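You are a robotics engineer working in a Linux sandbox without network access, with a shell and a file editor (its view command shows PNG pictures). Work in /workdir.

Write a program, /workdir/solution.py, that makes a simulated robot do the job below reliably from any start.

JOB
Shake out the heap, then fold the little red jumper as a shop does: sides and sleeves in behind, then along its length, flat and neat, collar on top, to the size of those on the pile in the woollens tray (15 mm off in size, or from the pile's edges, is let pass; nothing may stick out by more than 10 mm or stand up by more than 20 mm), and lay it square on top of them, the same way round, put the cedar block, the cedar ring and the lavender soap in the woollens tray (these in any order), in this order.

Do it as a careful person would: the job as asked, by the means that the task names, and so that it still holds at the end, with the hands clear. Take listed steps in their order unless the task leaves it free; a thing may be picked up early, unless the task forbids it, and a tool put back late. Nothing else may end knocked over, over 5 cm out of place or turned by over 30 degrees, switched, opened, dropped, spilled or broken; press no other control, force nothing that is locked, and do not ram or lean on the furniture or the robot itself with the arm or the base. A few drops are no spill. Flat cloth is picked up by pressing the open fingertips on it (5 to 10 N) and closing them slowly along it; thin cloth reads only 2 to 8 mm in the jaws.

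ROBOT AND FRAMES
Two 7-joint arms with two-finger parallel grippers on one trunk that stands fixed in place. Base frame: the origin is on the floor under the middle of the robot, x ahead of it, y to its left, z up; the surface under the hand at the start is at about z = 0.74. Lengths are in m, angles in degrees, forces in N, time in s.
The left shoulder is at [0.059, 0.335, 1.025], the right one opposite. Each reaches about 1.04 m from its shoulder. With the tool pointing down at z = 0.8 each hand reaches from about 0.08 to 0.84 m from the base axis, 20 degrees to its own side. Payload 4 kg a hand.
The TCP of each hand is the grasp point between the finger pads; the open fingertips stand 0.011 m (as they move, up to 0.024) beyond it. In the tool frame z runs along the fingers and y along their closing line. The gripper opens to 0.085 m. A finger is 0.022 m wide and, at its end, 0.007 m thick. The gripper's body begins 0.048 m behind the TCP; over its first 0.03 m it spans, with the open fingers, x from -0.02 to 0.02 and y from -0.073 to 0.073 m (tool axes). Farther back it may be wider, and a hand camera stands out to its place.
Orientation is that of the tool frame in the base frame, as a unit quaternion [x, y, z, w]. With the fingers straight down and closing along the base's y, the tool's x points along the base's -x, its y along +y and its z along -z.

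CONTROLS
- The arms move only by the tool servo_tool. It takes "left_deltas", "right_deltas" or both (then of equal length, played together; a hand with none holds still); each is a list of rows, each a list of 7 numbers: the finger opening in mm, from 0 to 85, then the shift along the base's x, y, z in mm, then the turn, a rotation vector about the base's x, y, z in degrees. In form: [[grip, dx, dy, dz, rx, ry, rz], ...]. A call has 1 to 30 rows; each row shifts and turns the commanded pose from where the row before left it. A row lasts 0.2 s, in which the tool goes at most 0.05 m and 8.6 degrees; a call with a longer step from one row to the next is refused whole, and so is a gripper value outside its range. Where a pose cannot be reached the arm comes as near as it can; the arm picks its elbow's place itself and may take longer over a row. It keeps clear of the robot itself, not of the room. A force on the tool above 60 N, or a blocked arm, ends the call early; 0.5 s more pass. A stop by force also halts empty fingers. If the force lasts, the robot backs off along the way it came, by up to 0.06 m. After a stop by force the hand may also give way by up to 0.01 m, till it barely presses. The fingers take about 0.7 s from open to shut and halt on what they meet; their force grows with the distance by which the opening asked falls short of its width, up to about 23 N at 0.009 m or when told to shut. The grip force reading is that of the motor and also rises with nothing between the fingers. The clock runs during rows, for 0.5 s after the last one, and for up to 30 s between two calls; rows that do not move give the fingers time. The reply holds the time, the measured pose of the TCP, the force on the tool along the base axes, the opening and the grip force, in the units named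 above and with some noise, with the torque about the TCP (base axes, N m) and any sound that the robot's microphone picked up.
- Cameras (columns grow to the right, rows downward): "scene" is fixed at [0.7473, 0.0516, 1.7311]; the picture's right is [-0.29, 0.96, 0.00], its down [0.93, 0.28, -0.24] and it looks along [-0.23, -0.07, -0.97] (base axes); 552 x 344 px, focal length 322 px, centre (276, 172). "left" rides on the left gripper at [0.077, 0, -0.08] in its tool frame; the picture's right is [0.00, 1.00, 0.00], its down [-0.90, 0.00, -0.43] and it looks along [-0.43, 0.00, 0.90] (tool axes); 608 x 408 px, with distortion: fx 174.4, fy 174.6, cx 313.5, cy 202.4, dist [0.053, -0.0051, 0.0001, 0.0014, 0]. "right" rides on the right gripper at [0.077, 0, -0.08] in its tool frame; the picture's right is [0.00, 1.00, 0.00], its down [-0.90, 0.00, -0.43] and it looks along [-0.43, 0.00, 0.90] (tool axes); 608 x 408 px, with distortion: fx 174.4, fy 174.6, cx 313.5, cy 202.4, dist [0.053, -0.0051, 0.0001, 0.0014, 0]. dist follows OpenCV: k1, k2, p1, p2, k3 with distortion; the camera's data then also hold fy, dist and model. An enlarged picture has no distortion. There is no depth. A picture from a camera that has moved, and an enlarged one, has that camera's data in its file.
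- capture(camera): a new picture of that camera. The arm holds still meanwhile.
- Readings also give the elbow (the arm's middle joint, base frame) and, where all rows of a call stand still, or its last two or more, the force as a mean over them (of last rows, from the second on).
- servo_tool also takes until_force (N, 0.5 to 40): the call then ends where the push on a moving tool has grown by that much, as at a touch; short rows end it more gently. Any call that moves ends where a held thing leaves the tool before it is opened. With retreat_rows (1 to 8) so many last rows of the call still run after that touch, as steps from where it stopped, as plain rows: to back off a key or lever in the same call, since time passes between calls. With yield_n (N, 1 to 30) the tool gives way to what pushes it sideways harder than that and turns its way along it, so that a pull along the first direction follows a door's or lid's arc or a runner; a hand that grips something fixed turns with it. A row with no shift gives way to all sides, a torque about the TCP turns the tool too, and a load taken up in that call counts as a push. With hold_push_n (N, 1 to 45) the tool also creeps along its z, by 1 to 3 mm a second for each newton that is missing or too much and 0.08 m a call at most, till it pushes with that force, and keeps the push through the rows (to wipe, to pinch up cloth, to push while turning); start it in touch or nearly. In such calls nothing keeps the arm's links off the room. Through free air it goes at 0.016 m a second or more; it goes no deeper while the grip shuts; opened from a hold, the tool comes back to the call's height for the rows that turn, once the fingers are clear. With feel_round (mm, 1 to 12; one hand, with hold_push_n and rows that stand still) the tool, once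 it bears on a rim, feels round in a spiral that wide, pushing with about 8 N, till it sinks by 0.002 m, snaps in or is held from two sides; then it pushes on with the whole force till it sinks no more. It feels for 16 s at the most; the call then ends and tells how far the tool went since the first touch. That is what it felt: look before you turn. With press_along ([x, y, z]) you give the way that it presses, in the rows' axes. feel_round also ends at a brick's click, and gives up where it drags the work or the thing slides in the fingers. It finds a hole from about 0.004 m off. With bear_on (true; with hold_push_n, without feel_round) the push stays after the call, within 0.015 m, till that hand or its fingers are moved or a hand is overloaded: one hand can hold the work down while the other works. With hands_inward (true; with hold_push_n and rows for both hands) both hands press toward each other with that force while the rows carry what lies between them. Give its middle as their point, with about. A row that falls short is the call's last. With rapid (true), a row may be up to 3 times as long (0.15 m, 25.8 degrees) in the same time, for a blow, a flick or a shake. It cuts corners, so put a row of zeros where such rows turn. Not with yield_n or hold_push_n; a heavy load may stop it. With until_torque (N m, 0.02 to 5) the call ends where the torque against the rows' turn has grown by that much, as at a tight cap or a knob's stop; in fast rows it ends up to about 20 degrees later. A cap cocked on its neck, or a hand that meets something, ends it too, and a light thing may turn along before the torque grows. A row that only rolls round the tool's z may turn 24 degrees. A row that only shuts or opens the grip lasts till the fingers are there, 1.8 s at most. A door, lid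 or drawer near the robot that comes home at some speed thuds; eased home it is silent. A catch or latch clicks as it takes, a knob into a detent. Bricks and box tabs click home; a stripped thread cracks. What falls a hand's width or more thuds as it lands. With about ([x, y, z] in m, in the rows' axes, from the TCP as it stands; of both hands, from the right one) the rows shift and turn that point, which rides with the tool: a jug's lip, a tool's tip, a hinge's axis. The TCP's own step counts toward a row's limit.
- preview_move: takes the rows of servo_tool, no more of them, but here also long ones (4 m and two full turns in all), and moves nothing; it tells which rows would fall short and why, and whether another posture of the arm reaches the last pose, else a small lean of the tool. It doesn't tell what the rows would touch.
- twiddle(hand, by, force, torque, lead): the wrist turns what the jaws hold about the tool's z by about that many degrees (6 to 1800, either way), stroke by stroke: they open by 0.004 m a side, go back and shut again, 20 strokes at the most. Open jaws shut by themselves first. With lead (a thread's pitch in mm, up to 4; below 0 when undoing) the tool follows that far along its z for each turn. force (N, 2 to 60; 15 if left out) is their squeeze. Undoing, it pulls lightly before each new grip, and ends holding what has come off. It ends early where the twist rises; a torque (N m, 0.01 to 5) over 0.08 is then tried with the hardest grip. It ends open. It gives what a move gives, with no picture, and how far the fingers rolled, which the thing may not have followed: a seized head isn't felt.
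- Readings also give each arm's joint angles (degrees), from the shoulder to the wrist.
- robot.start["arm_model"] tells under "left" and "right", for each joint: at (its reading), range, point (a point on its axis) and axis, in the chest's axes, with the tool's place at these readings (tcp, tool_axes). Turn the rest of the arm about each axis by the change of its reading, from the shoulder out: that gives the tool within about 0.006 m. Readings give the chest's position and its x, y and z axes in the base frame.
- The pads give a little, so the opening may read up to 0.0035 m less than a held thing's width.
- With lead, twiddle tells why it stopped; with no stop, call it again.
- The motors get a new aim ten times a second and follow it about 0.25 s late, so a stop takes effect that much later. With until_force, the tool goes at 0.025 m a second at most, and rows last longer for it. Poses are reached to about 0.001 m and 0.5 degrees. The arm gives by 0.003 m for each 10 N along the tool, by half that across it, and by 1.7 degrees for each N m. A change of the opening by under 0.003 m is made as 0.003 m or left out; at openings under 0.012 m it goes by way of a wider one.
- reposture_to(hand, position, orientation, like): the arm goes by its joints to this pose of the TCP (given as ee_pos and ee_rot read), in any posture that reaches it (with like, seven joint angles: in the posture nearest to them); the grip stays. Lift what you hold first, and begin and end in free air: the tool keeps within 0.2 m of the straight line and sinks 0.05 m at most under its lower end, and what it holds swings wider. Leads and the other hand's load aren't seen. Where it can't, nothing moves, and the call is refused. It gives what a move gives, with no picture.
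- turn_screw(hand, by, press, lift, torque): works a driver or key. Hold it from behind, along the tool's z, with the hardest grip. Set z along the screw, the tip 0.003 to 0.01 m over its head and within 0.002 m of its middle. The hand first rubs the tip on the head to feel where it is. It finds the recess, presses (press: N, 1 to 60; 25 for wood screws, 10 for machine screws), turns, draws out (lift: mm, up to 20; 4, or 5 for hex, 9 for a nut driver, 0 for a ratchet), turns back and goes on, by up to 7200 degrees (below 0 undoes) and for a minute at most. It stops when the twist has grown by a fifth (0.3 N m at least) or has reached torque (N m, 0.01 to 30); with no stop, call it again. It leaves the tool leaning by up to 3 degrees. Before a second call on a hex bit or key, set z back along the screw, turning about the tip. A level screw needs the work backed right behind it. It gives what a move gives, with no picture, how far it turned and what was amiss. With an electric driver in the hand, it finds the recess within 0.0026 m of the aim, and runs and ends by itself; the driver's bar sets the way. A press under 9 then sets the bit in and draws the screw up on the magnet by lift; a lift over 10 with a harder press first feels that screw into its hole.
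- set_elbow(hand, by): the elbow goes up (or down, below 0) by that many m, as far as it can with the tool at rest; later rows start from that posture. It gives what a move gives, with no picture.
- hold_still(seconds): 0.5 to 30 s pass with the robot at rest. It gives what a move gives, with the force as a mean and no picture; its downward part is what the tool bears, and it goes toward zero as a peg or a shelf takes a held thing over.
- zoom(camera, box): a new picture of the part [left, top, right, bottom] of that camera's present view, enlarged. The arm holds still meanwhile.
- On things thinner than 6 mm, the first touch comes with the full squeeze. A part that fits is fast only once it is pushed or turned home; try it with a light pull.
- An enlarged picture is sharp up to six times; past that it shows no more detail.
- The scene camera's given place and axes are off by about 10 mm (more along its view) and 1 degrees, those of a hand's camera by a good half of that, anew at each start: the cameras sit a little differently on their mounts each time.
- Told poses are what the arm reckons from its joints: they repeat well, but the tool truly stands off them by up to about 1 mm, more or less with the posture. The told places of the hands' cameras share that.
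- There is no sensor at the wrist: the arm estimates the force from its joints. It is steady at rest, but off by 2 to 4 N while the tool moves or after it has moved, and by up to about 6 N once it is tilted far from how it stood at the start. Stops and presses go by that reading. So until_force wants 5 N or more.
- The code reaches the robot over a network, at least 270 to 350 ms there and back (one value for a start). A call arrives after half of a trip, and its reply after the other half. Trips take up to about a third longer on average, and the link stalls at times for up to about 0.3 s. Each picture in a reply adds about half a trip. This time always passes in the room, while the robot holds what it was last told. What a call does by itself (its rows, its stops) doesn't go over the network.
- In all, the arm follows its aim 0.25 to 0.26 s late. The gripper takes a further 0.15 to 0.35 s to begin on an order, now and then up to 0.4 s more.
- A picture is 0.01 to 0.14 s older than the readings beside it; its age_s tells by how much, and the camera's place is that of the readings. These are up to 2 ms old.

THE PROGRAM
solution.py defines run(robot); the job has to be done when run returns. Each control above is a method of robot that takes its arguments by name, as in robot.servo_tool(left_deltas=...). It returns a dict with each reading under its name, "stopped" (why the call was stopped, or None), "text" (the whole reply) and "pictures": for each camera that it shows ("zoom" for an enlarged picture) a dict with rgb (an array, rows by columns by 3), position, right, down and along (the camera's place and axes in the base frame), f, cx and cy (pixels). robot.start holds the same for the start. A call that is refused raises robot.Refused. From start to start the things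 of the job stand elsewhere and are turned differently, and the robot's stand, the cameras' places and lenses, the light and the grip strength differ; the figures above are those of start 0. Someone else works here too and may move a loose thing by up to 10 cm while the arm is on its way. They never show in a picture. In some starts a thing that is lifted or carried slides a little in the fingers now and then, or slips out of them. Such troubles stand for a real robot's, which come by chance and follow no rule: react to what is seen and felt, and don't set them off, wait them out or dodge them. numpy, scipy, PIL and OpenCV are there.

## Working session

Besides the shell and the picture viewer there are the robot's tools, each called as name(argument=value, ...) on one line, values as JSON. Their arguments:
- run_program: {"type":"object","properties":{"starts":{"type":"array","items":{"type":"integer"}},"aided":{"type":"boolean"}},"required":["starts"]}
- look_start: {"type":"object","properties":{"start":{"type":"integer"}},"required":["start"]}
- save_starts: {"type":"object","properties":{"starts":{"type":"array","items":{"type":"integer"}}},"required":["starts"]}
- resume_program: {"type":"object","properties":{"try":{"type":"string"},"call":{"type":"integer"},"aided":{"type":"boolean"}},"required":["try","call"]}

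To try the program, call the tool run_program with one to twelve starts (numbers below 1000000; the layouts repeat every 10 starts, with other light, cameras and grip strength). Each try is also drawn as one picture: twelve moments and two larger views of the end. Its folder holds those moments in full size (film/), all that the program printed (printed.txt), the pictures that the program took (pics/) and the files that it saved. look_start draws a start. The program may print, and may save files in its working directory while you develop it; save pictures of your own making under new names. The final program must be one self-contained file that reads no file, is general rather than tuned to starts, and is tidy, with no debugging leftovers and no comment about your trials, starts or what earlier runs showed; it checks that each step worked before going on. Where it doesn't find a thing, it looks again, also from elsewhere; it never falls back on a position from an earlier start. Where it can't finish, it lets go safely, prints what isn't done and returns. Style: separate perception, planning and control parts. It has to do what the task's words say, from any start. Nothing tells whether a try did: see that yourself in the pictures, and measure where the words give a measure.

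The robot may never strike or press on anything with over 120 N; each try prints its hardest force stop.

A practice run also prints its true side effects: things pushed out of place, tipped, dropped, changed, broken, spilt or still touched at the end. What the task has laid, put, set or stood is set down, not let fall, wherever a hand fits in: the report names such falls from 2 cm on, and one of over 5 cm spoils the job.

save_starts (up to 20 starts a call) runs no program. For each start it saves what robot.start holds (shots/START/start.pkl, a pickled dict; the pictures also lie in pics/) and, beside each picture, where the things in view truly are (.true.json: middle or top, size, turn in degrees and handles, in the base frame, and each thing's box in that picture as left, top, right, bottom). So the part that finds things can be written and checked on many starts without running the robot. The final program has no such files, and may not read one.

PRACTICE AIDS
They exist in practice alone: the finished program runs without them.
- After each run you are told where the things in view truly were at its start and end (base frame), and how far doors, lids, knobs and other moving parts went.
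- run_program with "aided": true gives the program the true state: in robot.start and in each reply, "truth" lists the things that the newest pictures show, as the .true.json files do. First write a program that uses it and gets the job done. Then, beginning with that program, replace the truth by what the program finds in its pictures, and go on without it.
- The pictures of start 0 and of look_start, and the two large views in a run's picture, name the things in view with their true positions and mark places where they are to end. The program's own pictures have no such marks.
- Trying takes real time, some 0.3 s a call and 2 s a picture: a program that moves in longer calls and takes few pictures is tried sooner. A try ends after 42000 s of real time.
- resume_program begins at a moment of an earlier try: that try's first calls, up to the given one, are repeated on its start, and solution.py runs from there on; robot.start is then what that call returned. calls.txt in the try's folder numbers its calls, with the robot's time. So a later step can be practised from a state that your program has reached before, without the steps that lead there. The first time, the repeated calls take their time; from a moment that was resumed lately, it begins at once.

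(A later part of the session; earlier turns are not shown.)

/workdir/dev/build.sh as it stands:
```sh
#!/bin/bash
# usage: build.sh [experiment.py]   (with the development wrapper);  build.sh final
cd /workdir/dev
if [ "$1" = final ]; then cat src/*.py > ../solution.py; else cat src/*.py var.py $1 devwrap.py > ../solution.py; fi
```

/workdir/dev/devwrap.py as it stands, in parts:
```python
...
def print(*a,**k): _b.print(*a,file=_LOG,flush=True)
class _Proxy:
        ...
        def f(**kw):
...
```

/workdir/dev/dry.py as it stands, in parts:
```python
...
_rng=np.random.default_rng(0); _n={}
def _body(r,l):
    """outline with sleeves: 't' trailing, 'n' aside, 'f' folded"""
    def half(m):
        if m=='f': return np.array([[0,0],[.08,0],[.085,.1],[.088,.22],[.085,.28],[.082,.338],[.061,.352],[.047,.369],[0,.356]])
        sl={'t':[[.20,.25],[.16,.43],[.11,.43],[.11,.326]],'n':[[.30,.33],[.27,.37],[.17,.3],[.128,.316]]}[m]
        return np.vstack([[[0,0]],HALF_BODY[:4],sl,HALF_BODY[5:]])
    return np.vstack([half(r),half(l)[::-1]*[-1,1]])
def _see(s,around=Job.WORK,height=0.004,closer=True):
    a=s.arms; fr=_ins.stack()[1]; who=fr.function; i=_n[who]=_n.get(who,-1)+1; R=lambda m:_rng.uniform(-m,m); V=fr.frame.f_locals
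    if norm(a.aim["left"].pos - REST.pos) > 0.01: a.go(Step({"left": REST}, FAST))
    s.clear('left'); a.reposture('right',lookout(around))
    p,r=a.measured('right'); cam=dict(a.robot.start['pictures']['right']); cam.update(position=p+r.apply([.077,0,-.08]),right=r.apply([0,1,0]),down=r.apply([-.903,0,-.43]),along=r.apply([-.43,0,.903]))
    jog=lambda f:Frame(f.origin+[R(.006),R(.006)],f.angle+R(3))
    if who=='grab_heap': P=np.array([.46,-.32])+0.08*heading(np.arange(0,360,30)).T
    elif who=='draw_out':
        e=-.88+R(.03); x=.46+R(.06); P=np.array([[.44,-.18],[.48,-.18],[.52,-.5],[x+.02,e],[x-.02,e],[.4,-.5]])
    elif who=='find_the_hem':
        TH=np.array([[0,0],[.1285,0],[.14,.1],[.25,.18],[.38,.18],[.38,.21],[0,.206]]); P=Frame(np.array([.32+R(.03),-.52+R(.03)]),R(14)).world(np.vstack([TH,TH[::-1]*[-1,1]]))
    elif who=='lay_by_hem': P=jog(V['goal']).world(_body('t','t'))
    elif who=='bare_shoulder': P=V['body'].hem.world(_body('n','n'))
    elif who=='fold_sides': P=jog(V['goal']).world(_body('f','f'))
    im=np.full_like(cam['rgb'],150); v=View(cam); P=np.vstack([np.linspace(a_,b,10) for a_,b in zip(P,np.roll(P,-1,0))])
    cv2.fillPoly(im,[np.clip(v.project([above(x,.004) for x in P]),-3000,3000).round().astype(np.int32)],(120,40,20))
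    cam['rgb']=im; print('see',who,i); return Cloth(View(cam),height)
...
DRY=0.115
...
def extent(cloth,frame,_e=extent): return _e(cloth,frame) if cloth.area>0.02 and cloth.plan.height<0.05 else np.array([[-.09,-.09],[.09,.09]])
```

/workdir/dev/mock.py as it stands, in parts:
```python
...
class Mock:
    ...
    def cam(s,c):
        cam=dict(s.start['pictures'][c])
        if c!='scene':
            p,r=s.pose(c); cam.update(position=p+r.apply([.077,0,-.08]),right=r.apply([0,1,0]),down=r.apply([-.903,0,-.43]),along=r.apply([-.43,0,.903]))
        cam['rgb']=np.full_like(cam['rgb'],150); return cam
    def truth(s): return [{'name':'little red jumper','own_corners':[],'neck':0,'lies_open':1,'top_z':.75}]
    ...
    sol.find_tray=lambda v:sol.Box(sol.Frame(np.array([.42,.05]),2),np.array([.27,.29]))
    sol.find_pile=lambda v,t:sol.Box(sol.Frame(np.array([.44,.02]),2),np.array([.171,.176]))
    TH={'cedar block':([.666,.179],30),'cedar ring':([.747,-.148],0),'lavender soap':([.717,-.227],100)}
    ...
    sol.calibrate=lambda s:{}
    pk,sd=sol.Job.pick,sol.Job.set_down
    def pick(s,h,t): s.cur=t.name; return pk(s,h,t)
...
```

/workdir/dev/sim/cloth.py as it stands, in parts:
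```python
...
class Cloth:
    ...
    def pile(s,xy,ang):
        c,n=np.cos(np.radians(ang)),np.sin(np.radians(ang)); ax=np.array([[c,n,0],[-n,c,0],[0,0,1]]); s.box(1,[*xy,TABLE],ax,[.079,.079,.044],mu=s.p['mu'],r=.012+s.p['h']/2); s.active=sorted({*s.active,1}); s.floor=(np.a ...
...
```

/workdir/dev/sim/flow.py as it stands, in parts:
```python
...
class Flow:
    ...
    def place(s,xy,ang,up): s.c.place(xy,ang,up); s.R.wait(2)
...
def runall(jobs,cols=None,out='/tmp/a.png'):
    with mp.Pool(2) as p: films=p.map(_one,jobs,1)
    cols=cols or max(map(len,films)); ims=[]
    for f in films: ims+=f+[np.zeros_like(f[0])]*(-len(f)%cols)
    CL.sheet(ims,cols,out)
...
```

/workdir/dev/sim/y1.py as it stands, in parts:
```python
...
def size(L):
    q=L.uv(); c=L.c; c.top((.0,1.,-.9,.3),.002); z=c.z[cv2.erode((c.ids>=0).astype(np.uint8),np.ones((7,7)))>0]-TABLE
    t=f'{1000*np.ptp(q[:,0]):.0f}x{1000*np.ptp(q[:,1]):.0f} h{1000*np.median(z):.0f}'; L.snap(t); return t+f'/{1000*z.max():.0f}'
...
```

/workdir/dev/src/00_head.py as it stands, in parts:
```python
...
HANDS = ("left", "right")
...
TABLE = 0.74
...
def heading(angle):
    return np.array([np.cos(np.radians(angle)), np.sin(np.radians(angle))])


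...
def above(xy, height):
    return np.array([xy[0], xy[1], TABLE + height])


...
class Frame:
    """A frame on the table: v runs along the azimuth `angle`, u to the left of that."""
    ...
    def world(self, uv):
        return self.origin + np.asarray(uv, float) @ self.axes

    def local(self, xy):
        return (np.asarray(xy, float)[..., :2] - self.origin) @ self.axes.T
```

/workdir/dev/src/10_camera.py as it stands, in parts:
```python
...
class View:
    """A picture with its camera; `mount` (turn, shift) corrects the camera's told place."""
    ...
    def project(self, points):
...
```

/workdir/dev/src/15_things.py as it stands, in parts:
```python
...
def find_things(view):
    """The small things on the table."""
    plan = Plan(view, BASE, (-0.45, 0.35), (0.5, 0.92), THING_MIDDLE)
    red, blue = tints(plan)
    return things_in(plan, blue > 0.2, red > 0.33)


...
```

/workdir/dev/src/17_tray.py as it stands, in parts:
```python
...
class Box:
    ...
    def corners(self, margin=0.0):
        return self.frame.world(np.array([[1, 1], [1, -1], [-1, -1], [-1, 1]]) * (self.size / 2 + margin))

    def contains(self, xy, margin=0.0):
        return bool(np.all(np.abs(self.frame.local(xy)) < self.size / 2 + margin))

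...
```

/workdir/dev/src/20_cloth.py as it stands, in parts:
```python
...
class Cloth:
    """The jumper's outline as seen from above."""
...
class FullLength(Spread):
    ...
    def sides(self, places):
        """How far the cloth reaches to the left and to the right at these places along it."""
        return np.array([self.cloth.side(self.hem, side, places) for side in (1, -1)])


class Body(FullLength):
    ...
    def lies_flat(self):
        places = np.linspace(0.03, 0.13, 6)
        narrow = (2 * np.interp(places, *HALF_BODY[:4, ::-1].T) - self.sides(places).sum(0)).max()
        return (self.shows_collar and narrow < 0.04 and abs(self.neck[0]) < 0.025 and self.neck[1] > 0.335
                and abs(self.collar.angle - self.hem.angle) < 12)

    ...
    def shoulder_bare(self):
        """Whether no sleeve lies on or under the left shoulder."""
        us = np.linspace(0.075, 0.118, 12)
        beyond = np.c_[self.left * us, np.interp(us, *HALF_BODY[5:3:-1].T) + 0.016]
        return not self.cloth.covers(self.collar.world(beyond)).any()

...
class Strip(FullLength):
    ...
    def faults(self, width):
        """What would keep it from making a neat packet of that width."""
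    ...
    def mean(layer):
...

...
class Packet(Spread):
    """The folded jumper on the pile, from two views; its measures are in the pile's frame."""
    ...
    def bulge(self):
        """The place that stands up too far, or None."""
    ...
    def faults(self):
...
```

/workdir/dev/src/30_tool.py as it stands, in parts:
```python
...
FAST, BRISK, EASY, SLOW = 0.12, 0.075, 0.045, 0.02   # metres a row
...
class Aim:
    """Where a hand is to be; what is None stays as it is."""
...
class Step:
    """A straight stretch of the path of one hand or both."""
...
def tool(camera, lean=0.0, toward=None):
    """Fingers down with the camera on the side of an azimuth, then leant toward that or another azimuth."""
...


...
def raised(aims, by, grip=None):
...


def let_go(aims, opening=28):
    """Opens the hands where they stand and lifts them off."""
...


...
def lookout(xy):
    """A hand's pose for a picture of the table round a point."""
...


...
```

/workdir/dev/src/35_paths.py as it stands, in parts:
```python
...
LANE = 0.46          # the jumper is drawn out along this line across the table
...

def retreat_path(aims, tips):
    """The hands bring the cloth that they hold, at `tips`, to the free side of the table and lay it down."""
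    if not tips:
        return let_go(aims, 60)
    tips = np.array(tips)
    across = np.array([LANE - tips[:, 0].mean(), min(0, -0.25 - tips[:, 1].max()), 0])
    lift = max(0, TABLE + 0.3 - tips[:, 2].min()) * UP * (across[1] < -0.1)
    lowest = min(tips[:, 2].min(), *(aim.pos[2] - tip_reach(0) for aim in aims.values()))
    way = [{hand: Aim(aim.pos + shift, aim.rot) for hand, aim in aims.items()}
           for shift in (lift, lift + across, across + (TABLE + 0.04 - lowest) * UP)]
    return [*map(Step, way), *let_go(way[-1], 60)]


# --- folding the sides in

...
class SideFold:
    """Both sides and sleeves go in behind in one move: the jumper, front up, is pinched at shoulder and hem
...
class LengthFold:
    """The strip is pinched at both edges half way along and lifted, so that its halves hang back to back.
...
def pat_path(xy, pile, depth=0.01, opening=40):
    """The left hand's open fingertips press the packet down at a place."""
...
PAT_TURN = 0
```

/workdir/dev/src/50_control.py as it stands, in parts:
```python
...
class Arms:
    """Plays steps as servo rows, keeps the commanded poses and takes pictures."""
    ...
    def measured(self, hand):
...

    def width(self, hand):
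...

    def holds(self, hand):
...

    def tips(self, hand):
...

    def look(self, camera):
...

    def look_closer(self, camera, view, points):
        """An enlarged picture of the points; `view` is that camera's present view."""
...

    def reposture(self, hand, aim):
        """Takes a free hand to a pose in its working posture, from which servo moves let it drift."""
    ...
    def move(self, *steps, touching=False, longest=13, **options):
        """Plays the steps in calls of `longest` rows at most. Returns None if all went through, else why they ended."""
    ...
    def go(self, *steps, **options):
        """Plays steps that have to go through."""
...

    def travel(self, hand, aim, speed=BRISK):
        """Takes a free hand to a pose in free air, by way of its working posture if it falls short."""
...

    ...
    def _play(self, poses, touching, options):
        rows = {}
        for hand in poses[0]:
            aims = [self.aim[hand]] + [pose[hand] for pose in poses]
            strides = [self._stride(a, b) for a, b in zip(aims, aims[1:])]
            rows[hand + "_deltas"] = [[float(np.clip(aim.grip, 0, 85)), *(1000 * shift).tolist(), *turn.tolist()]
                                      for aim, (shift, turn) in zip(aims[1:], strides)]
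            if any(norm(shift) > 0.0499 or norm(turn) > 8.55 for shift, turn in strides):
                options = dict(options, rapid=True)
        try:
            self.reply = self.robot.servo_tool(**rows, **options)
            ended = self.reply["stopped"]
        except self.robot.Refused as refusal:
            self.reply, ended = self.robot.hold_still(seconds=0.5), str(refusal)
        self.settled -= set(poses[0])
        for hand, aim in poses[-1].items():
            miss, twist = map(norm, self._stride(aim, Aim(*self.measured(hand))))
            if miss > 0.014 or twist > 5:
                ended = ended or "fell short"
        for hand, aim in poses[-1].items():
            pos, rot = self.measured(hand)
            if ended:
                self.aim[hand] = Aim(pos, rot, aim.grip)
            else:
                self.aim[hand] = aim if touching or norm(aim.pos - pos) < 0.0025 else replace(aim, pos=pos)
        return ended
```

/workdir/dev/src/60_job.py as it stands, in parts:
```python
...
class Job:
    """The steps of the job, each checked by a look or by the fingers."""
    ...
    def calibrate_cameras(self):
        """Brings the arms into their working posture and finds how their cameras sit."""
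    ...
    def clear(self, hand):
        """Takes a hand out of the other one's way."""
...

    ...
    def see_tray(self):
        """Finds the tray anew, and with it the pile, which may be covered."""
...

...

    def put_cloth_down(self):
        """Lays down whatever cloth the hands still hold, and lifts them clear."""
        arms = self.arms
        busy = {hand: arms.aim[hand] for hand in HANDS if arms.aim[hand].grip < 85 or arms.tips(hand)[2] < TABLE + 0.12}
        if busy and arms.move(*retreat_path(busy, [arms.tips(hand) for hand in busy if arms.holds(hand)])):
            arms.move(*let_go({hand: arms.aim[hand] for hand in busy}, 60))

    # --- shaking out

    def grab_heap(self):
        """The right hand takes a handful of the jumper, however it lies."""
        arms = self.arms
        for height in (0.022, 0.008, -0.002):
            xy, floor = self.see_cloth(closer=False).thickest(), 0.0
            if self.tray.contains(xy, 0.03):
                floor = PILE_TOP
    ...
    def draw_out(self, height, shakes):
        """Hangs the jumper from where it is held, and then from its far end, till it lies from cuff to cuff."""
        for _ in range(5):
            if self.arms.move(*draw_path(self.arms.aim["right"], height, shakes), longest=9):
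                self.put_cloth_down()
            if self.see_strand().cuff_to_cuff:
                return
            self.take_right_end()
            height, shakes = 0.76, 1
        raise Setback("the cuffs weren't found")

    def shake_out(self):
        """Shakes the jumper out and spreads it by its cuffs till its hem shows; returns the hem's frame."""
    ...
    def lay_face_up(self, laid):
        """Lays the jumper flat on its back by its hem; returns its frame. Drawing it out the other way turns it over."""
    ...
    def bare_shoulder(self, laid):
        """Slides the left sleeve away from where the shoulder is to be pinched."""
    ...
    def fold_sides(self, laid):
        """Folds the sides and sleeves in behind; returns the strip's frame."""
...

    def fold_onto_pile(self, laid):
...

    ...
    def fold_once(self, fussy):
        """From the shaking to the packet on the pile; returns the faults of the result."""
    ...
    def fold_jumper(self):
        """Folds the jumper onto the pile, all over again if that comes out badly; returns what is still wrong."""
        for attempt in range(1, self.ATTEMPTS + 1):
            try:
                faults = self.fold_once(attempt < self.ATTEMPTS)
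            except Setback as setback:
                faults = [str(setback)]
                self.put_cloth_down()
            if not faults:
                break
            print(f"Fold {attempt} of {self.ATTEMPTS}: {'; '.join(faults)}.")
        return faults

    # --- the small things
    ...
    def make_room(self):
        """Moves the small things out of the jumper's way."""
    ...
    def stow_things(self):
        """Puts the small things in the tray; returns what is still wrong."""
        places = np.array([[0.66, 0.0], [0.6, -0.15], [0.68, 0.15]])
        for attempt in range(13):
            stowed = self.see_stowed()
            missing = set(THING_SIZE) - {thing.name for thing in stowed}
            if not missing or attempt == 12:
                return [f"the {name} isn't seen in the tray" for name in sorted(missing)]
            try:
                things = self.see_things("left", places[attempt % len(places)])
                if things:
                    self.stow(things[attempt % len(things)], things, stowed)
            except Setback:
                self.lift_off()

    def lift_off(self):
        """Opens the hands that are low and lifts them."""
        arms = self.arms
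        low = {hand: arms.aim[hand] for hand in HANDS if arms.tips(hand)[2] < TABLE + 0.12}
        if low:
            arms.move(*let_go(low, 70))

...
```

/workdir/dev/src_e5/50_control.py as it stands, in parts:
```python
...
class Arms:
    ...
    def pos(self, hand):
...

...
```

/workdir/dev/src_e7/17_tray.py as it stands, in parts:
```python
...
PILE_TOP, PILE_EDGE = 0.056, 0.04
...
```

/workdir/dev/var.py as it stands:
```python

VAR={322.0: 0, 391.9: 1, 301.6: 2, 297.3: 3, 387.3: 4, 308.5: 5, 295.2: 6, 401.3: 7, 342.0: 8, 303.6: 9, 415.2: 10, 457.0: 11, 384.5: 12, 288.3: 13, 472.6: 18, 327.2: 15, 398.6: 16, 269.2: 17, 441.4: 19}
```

```bash
cd /workdir/dev; python - <<'EOF'
def sub(f,a,b,n=1):
    s=open(f).read(); assert s.count(a)==n,(f,a,s.count(a)); open(f,'w').write(s.replace(a,b))
s=open('src/35_paths.py').read()
i,j=s.index('def retreat_path('),s.index('# --- folding the sides in')
s=s[:i]+'''def retreat_path(aims, holding):
    """Of these hands, those holding cloth lay it down on the free side of the table; another goes along above."""
    x, y, _ = np.transpose([aims[hand].pos for hand in holding])
    across = np.array([LANE - x.mean(), min(max(0, -0.6 - y.mean()), -0.25 - y.max()), 0])
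    high = {hand: Aim(np.r_[aim.pos[:2], max(aim.pos[2], TABLE + 0.35)], aim.rot) for hand, aim in aims.items()}
    over = {hand: Aim(aim.pos + across, aim.rot) for hand, aim in high.items()}
    low = {hand: Aim(above(over[hand].pos, 0.07), over[hand].rot) for hand in holding}
    return [Step(high), Step(over), Step(low)]


'''+s[j:]
open('src/35_paths.py','w').write(s)
J='src/60_job.py'
s=open(J).read()
i,j=s.index('    def put_cloth_down('),s.index('    # --- shaking out')
s=s[:i]+'''    def release(self):
        """Lays down whatever cloth the hands still hold, opens them and lifts them off."""
        arms = self.arms
        busy = [hand for hand in HANDS if arms.aim[hand].grip < 85 or arms.tips(hand)[2] < TABLE + 0.12]
        holding = [hand for hand in busy if arms.holds(hand)]
        if holding:
            arms.move(*retreat_path({hand: arms.aim[hand] for hand in busy}, holding))
        if busy:
            arms.move(*let_go({hand: arms.aim[hand] for hand in busy}, 65))

'''+s[j:]
s=s.replace('self.put_cloth_down()','self.release()').replace('self.lift_off()','self.release()')
i=s.index('    def lift_off(')
s=s[:i]+'''    # --- all of it

    def do(self):
        """The whole job; returns what isn't done."""
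        jumper, things = ["the jumper isn't folded onto the pile"], ["the small things aren't in the tray"]
        try:
            self.calibrate_cameras()
            self.see_pile()
            self.make_room()
            self.fold_jumper()
            packet = self.see_packet()
            jumper = packet.faults()
            things = self.stow_things()
            if np.abs(self.see_packet().edges - packet.edges).max() > 0.008:
                jumper.append("the packet has been moved")
        except Setback as setback:
            print(f"Stopped: {setback}.")
            self.release()
        for hand in HANDS:
            self.clear(hand)
        return jumper + things


def run(robot):
    undone = Job(robot).do()
    print(f"Not done: {'; '.join(undone)}." if undone else "The job is done.")
'''
s=s.replace('''        """Folds the jumper onto the pile, all over again if that comes out badly; returns what is still wrong."""''','''        """Folds the jumper onto the pile, all over again if that comes out badly."""''')
s=s.replace('''            if not faults:
                break
            print(f"Fold {attempt} of {self.ATTEMPTS}: {'; '.join(faults)}.")
        return faults
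''','''            if not faults:
                return
            print(f"Fold {attempt} of {self.ATTEMPTS}: {'; '.join(faults)}.")
''')
open(J,'w').write(s)
sub('src/50_control.py','''                self.aim[hand] = Aim(pos, rot, aim.grip)
''','''                still_shut = self.aim[hand].grip == 0 and self.width(hand) < 14
                self.aim[hand] = Aim(pos, rot, 0 if still_shut else aim.grip)
''')
EOF
cat > e8.py <<'EOF'
def variant(robot):
    return VAR.get(round(robot.start['pictures']['scene']['f'],1),0)%12
mm=lambda x:np.round(1000*np.array(x)).astype(int).tolist()
def strip_info(b): return dict(sides=mm(b.sides([.02,.06,.12,.18,.24,.3])),chest=mm(b.chest),neck=mm(b.neck),ext=mm(b.cloth.extent(b.hem).T.ravel()),ang=round(b.collar.angle-b.hem.angle,1))
def packet_info(p):
    h=p.heights-PILE_TOP if len(p.heights) else np.zeros(1); b=p.bulge()
    return dict(edges=mm(p.edges.T.ravel()),ext=mm(p.extent.T.ravel()),size=mm(np.ptp(p.edges,axis=0)),ang=round(p.collar.angle-p.pile.frame.angle,1),n=len(h),h=mm(np.percentile(h,[50,90,99,100])),bulge=None if b is None else mm(p.pile.frame.local(b)),faults=p.faults())
_diff=Cloth.differs
def _diff2(s,o,xy):
    r=_diff(s,o,xy)
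    if r: print('DIFFERS',xy)
    return r
Cloth.differs=_diff2
class Exp(Job):
    def see_body(s,laid):
        b=Job.see_body(s,laid); print('body',b.hem,b.neck,round(b.collar.angle,1),b.front_up,b.lies_flat(),b.shoulder_bare()); return b
    def see_strip(s,laid):
        b=Job.see_strip(s,laid); print('strip',b.hem,strip_info(b),b.faults(s.pile.size[0])); return b
    def see_strand(s):
        b=Job.see_strand(s); print('strand',b.left,b.right,b.cuff_to_cuff); return b
    def see_packet(s):
        p=Job.see_packet(s); print('packet',s.pile.frame,packet_info(p),s.robot.truth.get('little red jumper')); return p
    def see_pile(s): Job.see_pile(s); print(s.pile,s.tray,s.arms.mount)
    def see_stowed(s):
        t=Job.see_stowed(s); print('stowed',[(x.name,x.xy) for x in t]); return t
    def pat(s,places):
        s.clear('right')
        for xy in places:
            s.arms.move(*pat_path(xy,s.pile.frame)); s.arms.look('left'); print('pat',mm(s.pile.frame.local(xy)))
        s.arms.move(Step(raised({'left':s.arms.aim['left']},0.1,85),BRISK))
    def side_view(s):
        a=s.arms; G=s.pile.frame
        a.go(Step({'left':Aim(np.r_[G.world([0.15,0.0]),0.90],tool(-90,55),85)},BRISK)); w=a.look('left'); a.look_closer('left',w,[above(p,z) for p in s.pile.corners(0.015) for z in (0.02,0.12)]); print('side')
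        a.go(Step({'left':Aim(np.r_[G.world([0.15,0.0]),1.0],tool(-90,20),85)},BRISK)); s.clear('left')
    def flatten(s):
        s.see_packet(); f=Job.flatten(s); s.side_view(); return f
    def fold_jumper(s):
        global PAT_PLACES,PAT_TURN
        k=s.k
        for n in range(2):
            J=[dict(),dict(shoulder=(.094,.318),hem=(.08,.02),side_turn=(.204,.164),sleeve_turn=.39),dict(hem=(.072,.02),side_turn=(.199,.148),sleeve_shift=.045)][(k+n)%3]
            K=[dict(),dict(top=.154,ridge=-.051),dict(inset=.03),dict(opening=72,top=.155,ridge=-.055)][(k+n)%4]
            P=(k//2+n)%4; PAT_TURN=P%2; pat_path.__defaults__=([.01,.004][P//2],40)
            PAT_PLACES=[[(0.046, -0.066), (-0.046, -0.066), (-0.046, -0.03), (0.046, -0.03)],[(.066,-.046),(.022,-.046),(-.022,-.046),(-.066,-.046)]][PAT_TURN]
            print('ROUND',n,'J',J,'K',K,'P',P); s.side_fold,s.length_fold=SideFold(**J),LengthFold(**K)
            try:
                if n==0 and k%4==3:
                    laid=s.lay_face_up(s.shake_out()); s.bare_shoulder(laid); s.see_strip(s.fold_sides(laid))
                else: print('RESULT',s.fold_once(False))
            except Setback: print('SETBACK',_tb.format_exc()); s.release()
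def run(robot):
    job=Exp(robot); job.robot=robot; job.k=variant(robot); print('variant',job.k)
    print('undone',job.do())
EOF
python - <<'EOF'
s=open('/workdir/dev/dry.py').read()
s=s[:s.index('def _see(')]+'''def _draw(s,hand,P,h=.004):
    a=s.arms; p,r=a.measured(hand); cam=dict(a.robot.start['pictures'][hand]); cam.update(position=p+r.apply([.077,0,-.08]),right=r.apply([0,1,0]),down=r.apply([-.903,0,-.43]),along=r.apply([-.43,0,.903]))
    im=np.full_like(cam['rgb'],150); v=View(cam); P=np.vstack([np.linspace(a_,b,10) for a_,b in zip(P,np.roll(P,-1,0))])
    cv2.fillPoly(im,[np.clip(v.project([above(x,h) for x in P]),-3000,3000).round().astype(np.int32)],(120,40,20))
    cam['rgb']=im; return View(cam)
_R=lambda m:_rng.uniform(-m,m); _jog=lambda f:Frame(f.origin+[_R(.006),_R(.006)],f.angle+_R(3)); _S={}
def _see(s,around=Job.WORK,height=0.004,closer=True):
    s.clear('left'); s.arms.reposture('right',lookout(around)); return Cloth(_draw(s,'right',_S['P'],_S['h']),height)
def _after(name,f):
    g=globals()[name]
    def w(*a): _S['P']=f(*a); _S['h']=.004; return g(*a)
    globals()[name]=w
_S.update(P=np.array([.46,-.32])+0.08*heading(np.arange(0,360,30)).T,h=.004)
def _strand(*a):
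    _n['d']=_n.get('d',0)+1; e=(-.88 if _n['d']%2==0 else -.7)+_R(.03); x=.46+_R(.06); return np.array([[.44,-.18],[.48,-.18],[.52,-.5],[x+.02,e],[x-.02,e],[.4,-.5]])
_after('draw_path',_strand)
_TH=np.array([[0,0],[.1285,0],[.14,.1],[.25,.18],[.38,.18],[.38,.21],[0,.206]])
_after('cuff_path',lambda *a:Frame(np.array([.37+_R(.03),-.52+_R(.03)]),_R(14)).world(np.vstack([_TH,_TH[::-1]*[-1,1]])))
def _hem(h,f,goal): _n['lay']=_n.get('lay',0)+1; return _jog(goal).world(_body('t','t'))
_after('hem_path',_hem); _after('sleeve_path',lambda b:b.hem.world(_body('n','n')))
_sp=SideFold.path
def _sp2(s,h,b):
    r=_sp(s,h,b); _S['P']=_jog(r[1]).world(_body('f','f')); return r
SideFold.path=_sp2
_lp=LengthFold.path
def _lp2(s,h,st,pile):
    _S.update(P=Frame(pile.world([0,-.275]),pile.angle).world(np.maximum(_body('f','f'),[-1,.185])),h=.075); return _lp(s,h,st,pile)
LengthFold.path=_lp2
def front_seam(view,frame,h): return 0.03 if (_n.get('lay',0)+_n['k'])%2 else 0
def _packet(s):
    s.see_tray()
    for u in (0.0,0.09): s.arms.travel("left", Aim(above(s.pile.frame.world([u, -0.07]), 0.34), tool(s.pile.frame.angle), 85)); v=_draw(s,'left',_S['P'],.075) if u==0 else v
    return Packet([v,v],s.pile)
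Job.see_packet=_packet; Packet.bulge=lambda s:None; Job.see_cloth=_see
Cloth.differs=lambda s,o,xy:_rng.random()<.06
Arms.holds=lambda s,h:s.aim[h].grip==0
_tips_at=tips_at; DRY=0.115
def _high(xy,height,rot,opening=0): return _tips_at(xy,max(height,DRY) if xy[1]<-0.13 else height,rot,opening)
_fj=Exp.fold_jumper
def _fj2(s):
    global tips_at,_rng; _n['k']=s.k; _rng=np.random.default_rng(s.k); tips_at=_high; _fj(s); tips_at=_tips_at
Exp.fold_jumper=_fj2
'''
open('/workdir/dev/dry.py','w').write(s)
s=open('/workdir/dev/mock.py').read()
s=s.replace("np.array([.171,.176])","np.array([.177,.182])").replace("pk,sd=sol.Job.pick,sol.Job.set_down","sol.things_in_tray=lambda v,t:[x for x in sol.find_things(v) if t.contains(x.xy)]\n    pk,sd=sol.Job.pick,sol.Job.set_down")
open('/workdir/dev/mock.py','w').write(s)
EOF
./build.sh "e8.py dry.py"; for k in 0 3; do (OMP_NUM_THREADS=1 python mock.py $k q; cp /tmp/log.txt /tmp/log$k.txt) 2>&1 | tail -20; done; grep -vE "^\[" /tmp/log3.txt | cut -c1-260
```

```text
awake 179.25000000000006 t 601.9500000000002
awake 179.20000000000007 t 538.05
variant 3
Box(frame=Frame(origin=array([0.44, 0.02]), angle=2), size=array([0.177, 0.182])) Box(frame=Frame(origin=array([0.42, 0.05]), angle=2), size=array([0.27, 0.29])) {'left': array([0., 0., 0., 0., 0., 0.]), 'right': array([0., 0., 0., 0., 0., 0.])}
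ROUND 0 J {} K {'opening': 72, 'top': 0.155, 'ridge': -0.055} P 1
strand End(xy=array([ 0.461, -0.199]), angle=90.48167736157892) End(xy=array([ 0.43 , -0.706]), angle=-97.5342231657535) False
strand End(xy=array([ 0.461, -0.199]), angle=90.48167736157892) End(xy=array([ 0.43 , -0.706]), angle=-97.5342231657535) False
strand End(xy=array([ 0.461, -0.199]), angle=90.48167736157892) End(xy=array([ 0.413, -0.856]), angle=-96.75090261132412) True
strand End(xy=array([ 0.461, -0.199]), angle=90.48167736157892) End(xy=array([ 0.413, -0.856]), angle=-96.75090261132412) True
strand End(xy=array([ 0.609, -0.188]), angle=80.7115410664724) End(xy=array([ 0.474, -0.897]), angle=-98.94428627293526) True
body Frame(origin=array([ 0.302, -0.323]), angle=np.float64(-6.887967736017495)) [0.001 0.359] -6.6 False True False
body Frame(origin=array([ 0.683, -0.388]), angle=np.float64(-181.28258395665682)) [0.001 0.359] -181.7 True True False
body Frame(origin=array([ 0.683, -0.388]), angle=np.float64(-181.28258395665682)) [0.001 0.359] -181.7 True True False
body Frame(origin=array([ 0.683, -0.388]), angle=np.float64(-181.28258395665682)) [0.001 0.359] -181.7 True True False
body Frame(origin=array([ 0.683, -0.388]), angle=np.float64(-181.28258395665682)) [0.001 0.359] -181.7 True True False
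body Frame(origin=array([ 0.685, -0.388]), angle=np.float64(-181.43135478068695)) [0.001 0.359] -181.3 True True True
body Frame(origin=array([ 0.685, -0.388]), angle=np.float64(-181.43135478068695)) [0.001 0.359] -181.3 True True True
strip Frame(origin=array([ 0.376, -0.533]), angle=np.float64(59.75188578829021)) {'sides': [[81, 83, 86, 87, 87, 84], [81, 84, 85, 88, 87, 84]], 'chest': [86, 86], 'neck': [0, 352], 'ext': [-87, 87, -1, 364], 'ang': np.float64(-0.1)} []
ROUND 1 J {'shoulder': (0.094, 0.318), 'hem': (0.08, 0.02), 'side_turn': (0.204, 0.164), 'sleeve_turn': 0.39} K {} P 2
strand End(xy=array([ 0.461, -0.199]), angle=90.48167736157892) End(xy=array([ 0.407, -0.666]), angle=-104.81385530377597) False
strand End(xy=array([ 0.461, -0.199]), angle=90.48167736157892) End(xy=array([ 0.407, -0.666]), angle=-104.81385530377597) False
strand End(xy=array([ 0.461, -0.199]), angle=90.48167736157892) End(xy=array([ 0.412, -0.868]), angle=-96.69500593748975) True
strand End(xy=array([ 0.461, -0.199]), angle=90.48167736157892) End(xy=array([ 0.412, -0.868]), angle=-96.69500593748975) True
strand End(xy=array([ 0.582, -0.173]), angle=85.61807174036029) End(xy=array([ 0.511, -0.89 ]), angle=-94.50785391690519) True
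body Frame(origin=array([ 0.3 , -0.32]), angle=np.float64(-7.438208279000363)) [0.001 0.358] -7.3 False True False
body Frame(origin=array([ 0.681, -0.387]), angle=np.float64(-177.88761034991182)) [0.001 0.359] -177.6 True True False
body Frame(origin=array([ 0.681, -0.387]), angle=np.float64(-177.88761034991182)) [0.001 0.359] -177.6 True True False
body Frame(origin=array([ 0.681, -0.387]), angle=np.float64(-177.88761034991182)) [0.001 0.359] -177.6 True True False
body Frame(origin=array([ 0.682, -0.388]), angle=np.float64(-178.18634574135672)) [0.001 0.359] -177.8 True True True
body Frame(origin=array([ 0.682, -0.388]), angle=np.float64(-178.18634574135672)) [0.001 0.359] -177.8 True True True
strip Frame(origin=array([ 0.37, -0.54]), angle=np.float64(61.16786004885324)) {'sides': [[81, 84, 86, 88, 87, 84], [81, 84, 86, 86, 87, 85]], 'chest': [87, 86], 'neck': [0, 354], 'ext': [-87, 87, 0, 365], 'ang': np.float64(-0.2)} []
Box(frame=Frame(origin=array([0.44, 0.02]), angle=2), size=array([0.177, 0.182])) Box(frame=Frame(origin=array([0.42, 0.05]), angle=2), size=array([0.27, 0.29])) {'left': array([0., 0., 0., 0., 0., 0.]), 'right': array([0., 0., 0., 0., 0., 0.])}
strip Frame(origin=array([ 0.37, -0.54]), angle=np.float64(61.16786004885324)) {'sides': [[81, 84, 86, 88, 87, 84], [81, 84, 86, 86, 87, 85]], 'chest': [87, 86], 'neck': [0, 354], 'ext': [-87, 87, 0, 365], 'ang': np.float64(-0.2)} []
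packet Frame(origin=array([0.44, 0.02]), angle=2) {'edges': [-87, 87, -91, 91], 'ext': [-88, 89, -91, 93], 'size': [173, 182], 'ang': np.float64(0.0), 'n': 17260, 'h': [70, 74, 74, 74], 'bulge': None, 'faults': []} {'name': 'little red jumper', 'own_corners': 
pat [46, -66]
pat [-46, -66]
pat [-46, -30]
pat [46, -30]
packet Frame(origin=array([0.44, 0.02]), angle=2) {'edges': [-87, 87, -91, 91], 'ext': [-88, 89, -91, 93], 'size': [173, 182], 'ang': np.float64(-0.0), 'n': 17267, 'h': [70, 74, 74, 74], 'bulge': None, 'faults': []} {'name': 'little red jumper', 'own_corners':
side
RESULT []
packet Frame(origin=array([0.44, 0.02]), angle=2) {'edges': [-87, 87, -91, 91], 'ext': [-88, 89, -91, 93], 'size': [173, 182], 'ang': np.float64(-0.2), 'n': 17266, 'h': [70, 74, 74, 74], 'bulge': None, 'faults': []} {'name': 'little red jumper', 'own_corners':
stowed []
stowed [('cedar block', array([0.357, 0.143]))]
stowed [('cedar block', array([0.357, 0.143])), ('lavender soap', array([0.429, 0.145]))]
stowed [('cedar block', array([0.357, 0.143])), ('cedar ring', array([0.501, 0.148])), ('lavender soap', array([0.429, 0.145]))]
packet Frame(origin=array([0.44, 0.02]), angle=2) {'edges': [-88, 87, -92, 91], 'ext': [-88, 89, -91, 94], 'size': [174, 183], 'ang': np.float64(-0.1), 'n': 17330, 'h': [71, 74, 74, 74], 'bulge': None, 'faults': []} {'name': 'little red jumper', 'own_corners':
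undone []
real 8
```

```bash
cd /workdir/dev/sim; cat robot.py | head -70; cat > h3.py <<'EOF'
import flow
from flow import *
mm=lambda x:np.round(1000*np.array(x)).astype(int).tolist()
def full(L,up,J):
    j=L.job; j.see_pile=lambda:L.c.pile(j.pile.frame.origin,j.pile.frame.angle); j.side_fold=SideFold(**J)
    L.place([.36,-.50],0,up)
    laid=j.lay_face_up(Frame(np.array([.36,-.5]),0)); j.bare_shoulder(laid); L.R.film=[]; laid=j.fold_sides(laid); b=j.see_strip(laid)
    L.log.append(str((mm(b.sides([.02,.06,.12,.18,.24,.3])),mm(b.neck),mm(b.cloth.extent(b.hem).T.ravel()),b.faults(.195))))
    j.fold_onto_pile(laid); L.log.append(L.packet()); j.pat(j.pile.frame.world(PAT_PLACES)); L.log.append(L.packet())
if __name__=='__main__': runall([(full,dict(up=up,J=J)) for J in (dict(),dict(hem=(.072,.02),side_turn=(.199,.148),sleeve_shift=.045)) for up in (True,False)],5)
EOF
OMP_NUM_THREADS=1 timeout 560 python h3.py
```

```text
"""A robot with the real one's interface round the offline cloth."""
import sys,glob,pickle,time,numpy as np,cv2
sys.path.insert(0,'/workdir/dev'); sys.path.insert(0,'/workdir/dev/sim')
from scipy.spatial.transform import Rotation as Rot
import cloth as CL
from kin import Kin
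class Sim:
    class Refused(Exception): pass
    def __init__(s,n=0,ik=False,**par):
        s.start=pickle.load(open(f'/workdir/shots/{n}/start.pkl','rb')); s.ik=ik; s.c=CL.Cloth(**par); s.t=0; s.film=[]; s.rec=0; s.box=(.2,.8,-.8,.0); s.res=.002; s.rows=0; s.side=False
        s.K={h:Kin(s.start['arm_model'][h]) for h in('left','right')}; s.q={h:s.K[h].at.copy() for h in s.K}; s.reset()
    def reset(s):
        s.H=CL.Hands(s.c,{h:(np.array(s.start[h+'_ee_pos']),Rot.from_quat(s.start[h+'_ee_rot'])) for h in s.K}); s.g={h:85. for h in s.K}
    def wait(s,n):
        for _ in range(n): s.step({})
    def step(s,goals,dur=.2):
        for h in s.K: goals.setdefault(h,(*s.H.pose[h],s.g[h],s.g[h]==0))
        s.H.row(goals,dur); s.t+=dur; s.rows+=1
        if s.rec and s.rows%s.rec==0 and s.H.calm<=16: s.snap()
    def snap(s,text=''):
        c=s.c; im=c.top(s.box,s.res,text); b=s.box
        for h in s.K:
            p,r=s.H.pose[h]; t=p+r.apply([0,0,.022])
            for g in(1,-1):
                a=t+r.apply([-.011,g*s.H.w[h]/2000,0]); e=t+r.apply([.011,g*s.H.w[h]/2000,0])
                if t[2]<1.0 or s.H.holds(h): cv2.line(im,*[(int((b[3]-q[1])/s.res),int((b[1]-q[0])/s.res)) for q in(a,e)],(255,0,0) if h=='left' else (0,0,0),2)
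        s.film.append(im); return im
    def out(s,**k):
        o={'stopped':None,'text':'','time_s':round(s.t,1),'pictures':{}}
        for h in s.K:
            p,r=s.H.pose[h]; o.update({h+'_ee_pos':np.round(p,4).tolist(),h+'_ee_rot':r.as_quat().tolist(),h+'_width':max(s.H.w[h],4*s.H.holds(h))/1000,h+'_wrist_force':[0,0,0],h+'_joint angles':np.degrees(s.q[h]).round().tolist()})
        o.update(k); return o
    def reposture_to(s,hand,position,orientation,like=None):
        p,r=np.array(position),Rot.from_quat(orientation)
        if s.ik:
            q=L=np.radians(like)
            for _ in range(8): q,e=s.K[hand].ik(p,r,q+0.3*(L-q))
            s.q[hand]=q; assert e<2e-3,e
        s.H.pose[hand]=(p,r); s.H.prev={}; s.wait(5); return s.out()
    def hold_still(s,seconds): s.wait(round(seconds/.2)); return s.out()
    def servo_tool(s,rapid=False,**kw):
        rows={h:kw[h+'_deltas'] for h in s.K if kw.get(h+'_deltas')}; n=len(next(iter(rows.values()))); assert n<=30
        for i in range(n):
            goals={}; dur=.2
            for h,R in rows.items():
                w=R[i]; k=3 if rapid else 1; p,r=s.H.pose[h]
                assert np.linalg.norm(w[1:4])<=50*k and np.linalg.norm(w[4:])<=8.6*k and 0<=w[0]<=85,w
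                p=p+np.array(w[1:4])/1000; r=Rot.from_rotvec(w[4:],degrees=True)*r; s.g[h]=w[0]; goals[h]=(p,r,w[0],min(v[0] for v in R[i:])==0)
                if s.ik:
                    s.q[h],e=s.K[h].ik(p,r,s.q[h])
                    if e>3e-3: print('unreach',h,p.round(3),round(e,3),np.degrees(s.q[h]).round())
            if all(np.abs(R[i][1:]).max()<1e-6 for R in rows.values()): dur=max(dur,max(abs(s.g[h]-s.H.w[h]) for h in rows)/125)
            s.step(goals,dur)
        s.wait(3); return s.out()
    def cam(s,c):
        cam=dict(s.start['pictures'][c])
        if c!='scene':
            p,r=s.H.pose[c]; cam.update(position=p+r.apply([.077,0,-.08]),right=r.apply([0,1,0]),down=r.apply([-.903,0,-.4297]),along=r.apply([-.4297,0,.903]))
        return cam
    def draw(s,cam,shape):
        c=s.c; x=c.x; v=s.View(dict(cam,rgb=None)); px=v.project(x); ids,_=c.raster(np.c_[px,-(x-cam['position'])@cam['along']],shape)
        return dict(cam,rgb=np.where(ids[...,None]<0,[190,185,170],.7*c.colours(x)[ids]*[1,.85,.85]).astype(np.uint8))
    def capture(s,camera):
        s.wait(2); cam=s.cam(camera); return s.out(pictures={camera:s.draw(cam,cam['rgb'].shape[:2])})
    def zoom(s,camera,box):
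        s.wait(2); cam=s.cam(camera); v=s.View(cam); l,t,r,b=box; ray=v.rays([[l,(t+b)/2],[r,(t+b)/2],[(l+r)/2,t],[(l+r)/2,b]])@v.axes; xy=ray[:,:2]/ray[:,2:]; lo,hi=xy.min(0),xy.max(0); f=608/(hi-lo).max()
        cam={k:cam[k] for k in('position','right','down','along')}; cam.update(f=f,cx=-lo[0]*f,cy=-lo[1]*f); return s.out(pictures={'zoom':s.draw(cam,tuple(((hi-lo)*f).astype(int)[::-1]))})
    def state(s): return s.c.x.copy()
def load(*extra,src='src'):
    import types; m=types.ModuleType('sol'); sys.modules['sol']=m
full {'up': True, 'J': {}} None (50s) 
    ([[92, 88, 82, 80, 86, 92], [86, 85, 85, 85, 86, 86]], [1, 339], [-87, 92, -6, 351], ["the strip's width is off"]) 
    u-110,90 v-106,82 h25/48 
    u-110,91 v-106,82 h25/44
full {'up': False, 'J': {}} None (57s) 
    ([[88, 91, 90, 91, 91, 94], [99, 88, 89, 91, 94, 90]], [-18, 352], [-100, 93, -9, 373], ["the collar isn't on top", 'the collar is off the middle', 'the strip is rucked up']) 
    u-108,114 v-107,118 h17/50 
    u-108,114 v-107,118 h16/46
full {'up': True, 'J': {'hem': (0.072, 0.02), 'side_turn': (0.199, 0.148), 'sleeve_shift': 0.045}} None (51s) 
    ([[91, 89, 85, 86, 89, 99], [83, 87, 89, 90, 91, 93]], [5, 344], [-94, 101, -7, 357], []) 
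    u-112,108 v-107,79 h16/42 
    u-112,108 v-107,79 h17/41
full {'up': False, 'J': {'hem': (0.072, 0.02), 'side_turn': (0.199, 0.148), 'sleeve_shift': 0.045}} None (48s) 
    ([[84, 88, 92, 93, 94, 95], [93, 91, 88, 91, 98, 92]], [-10, 354], [-98, 95, -10, 372], []) 
    u-116,102 v-101,96 h21/52 
    u-116,103 v-101,96 h21/52
```

```bash
cd /workdir/dev; ./build.sh "e8.py dry.py"
```

```text
(no output)
```

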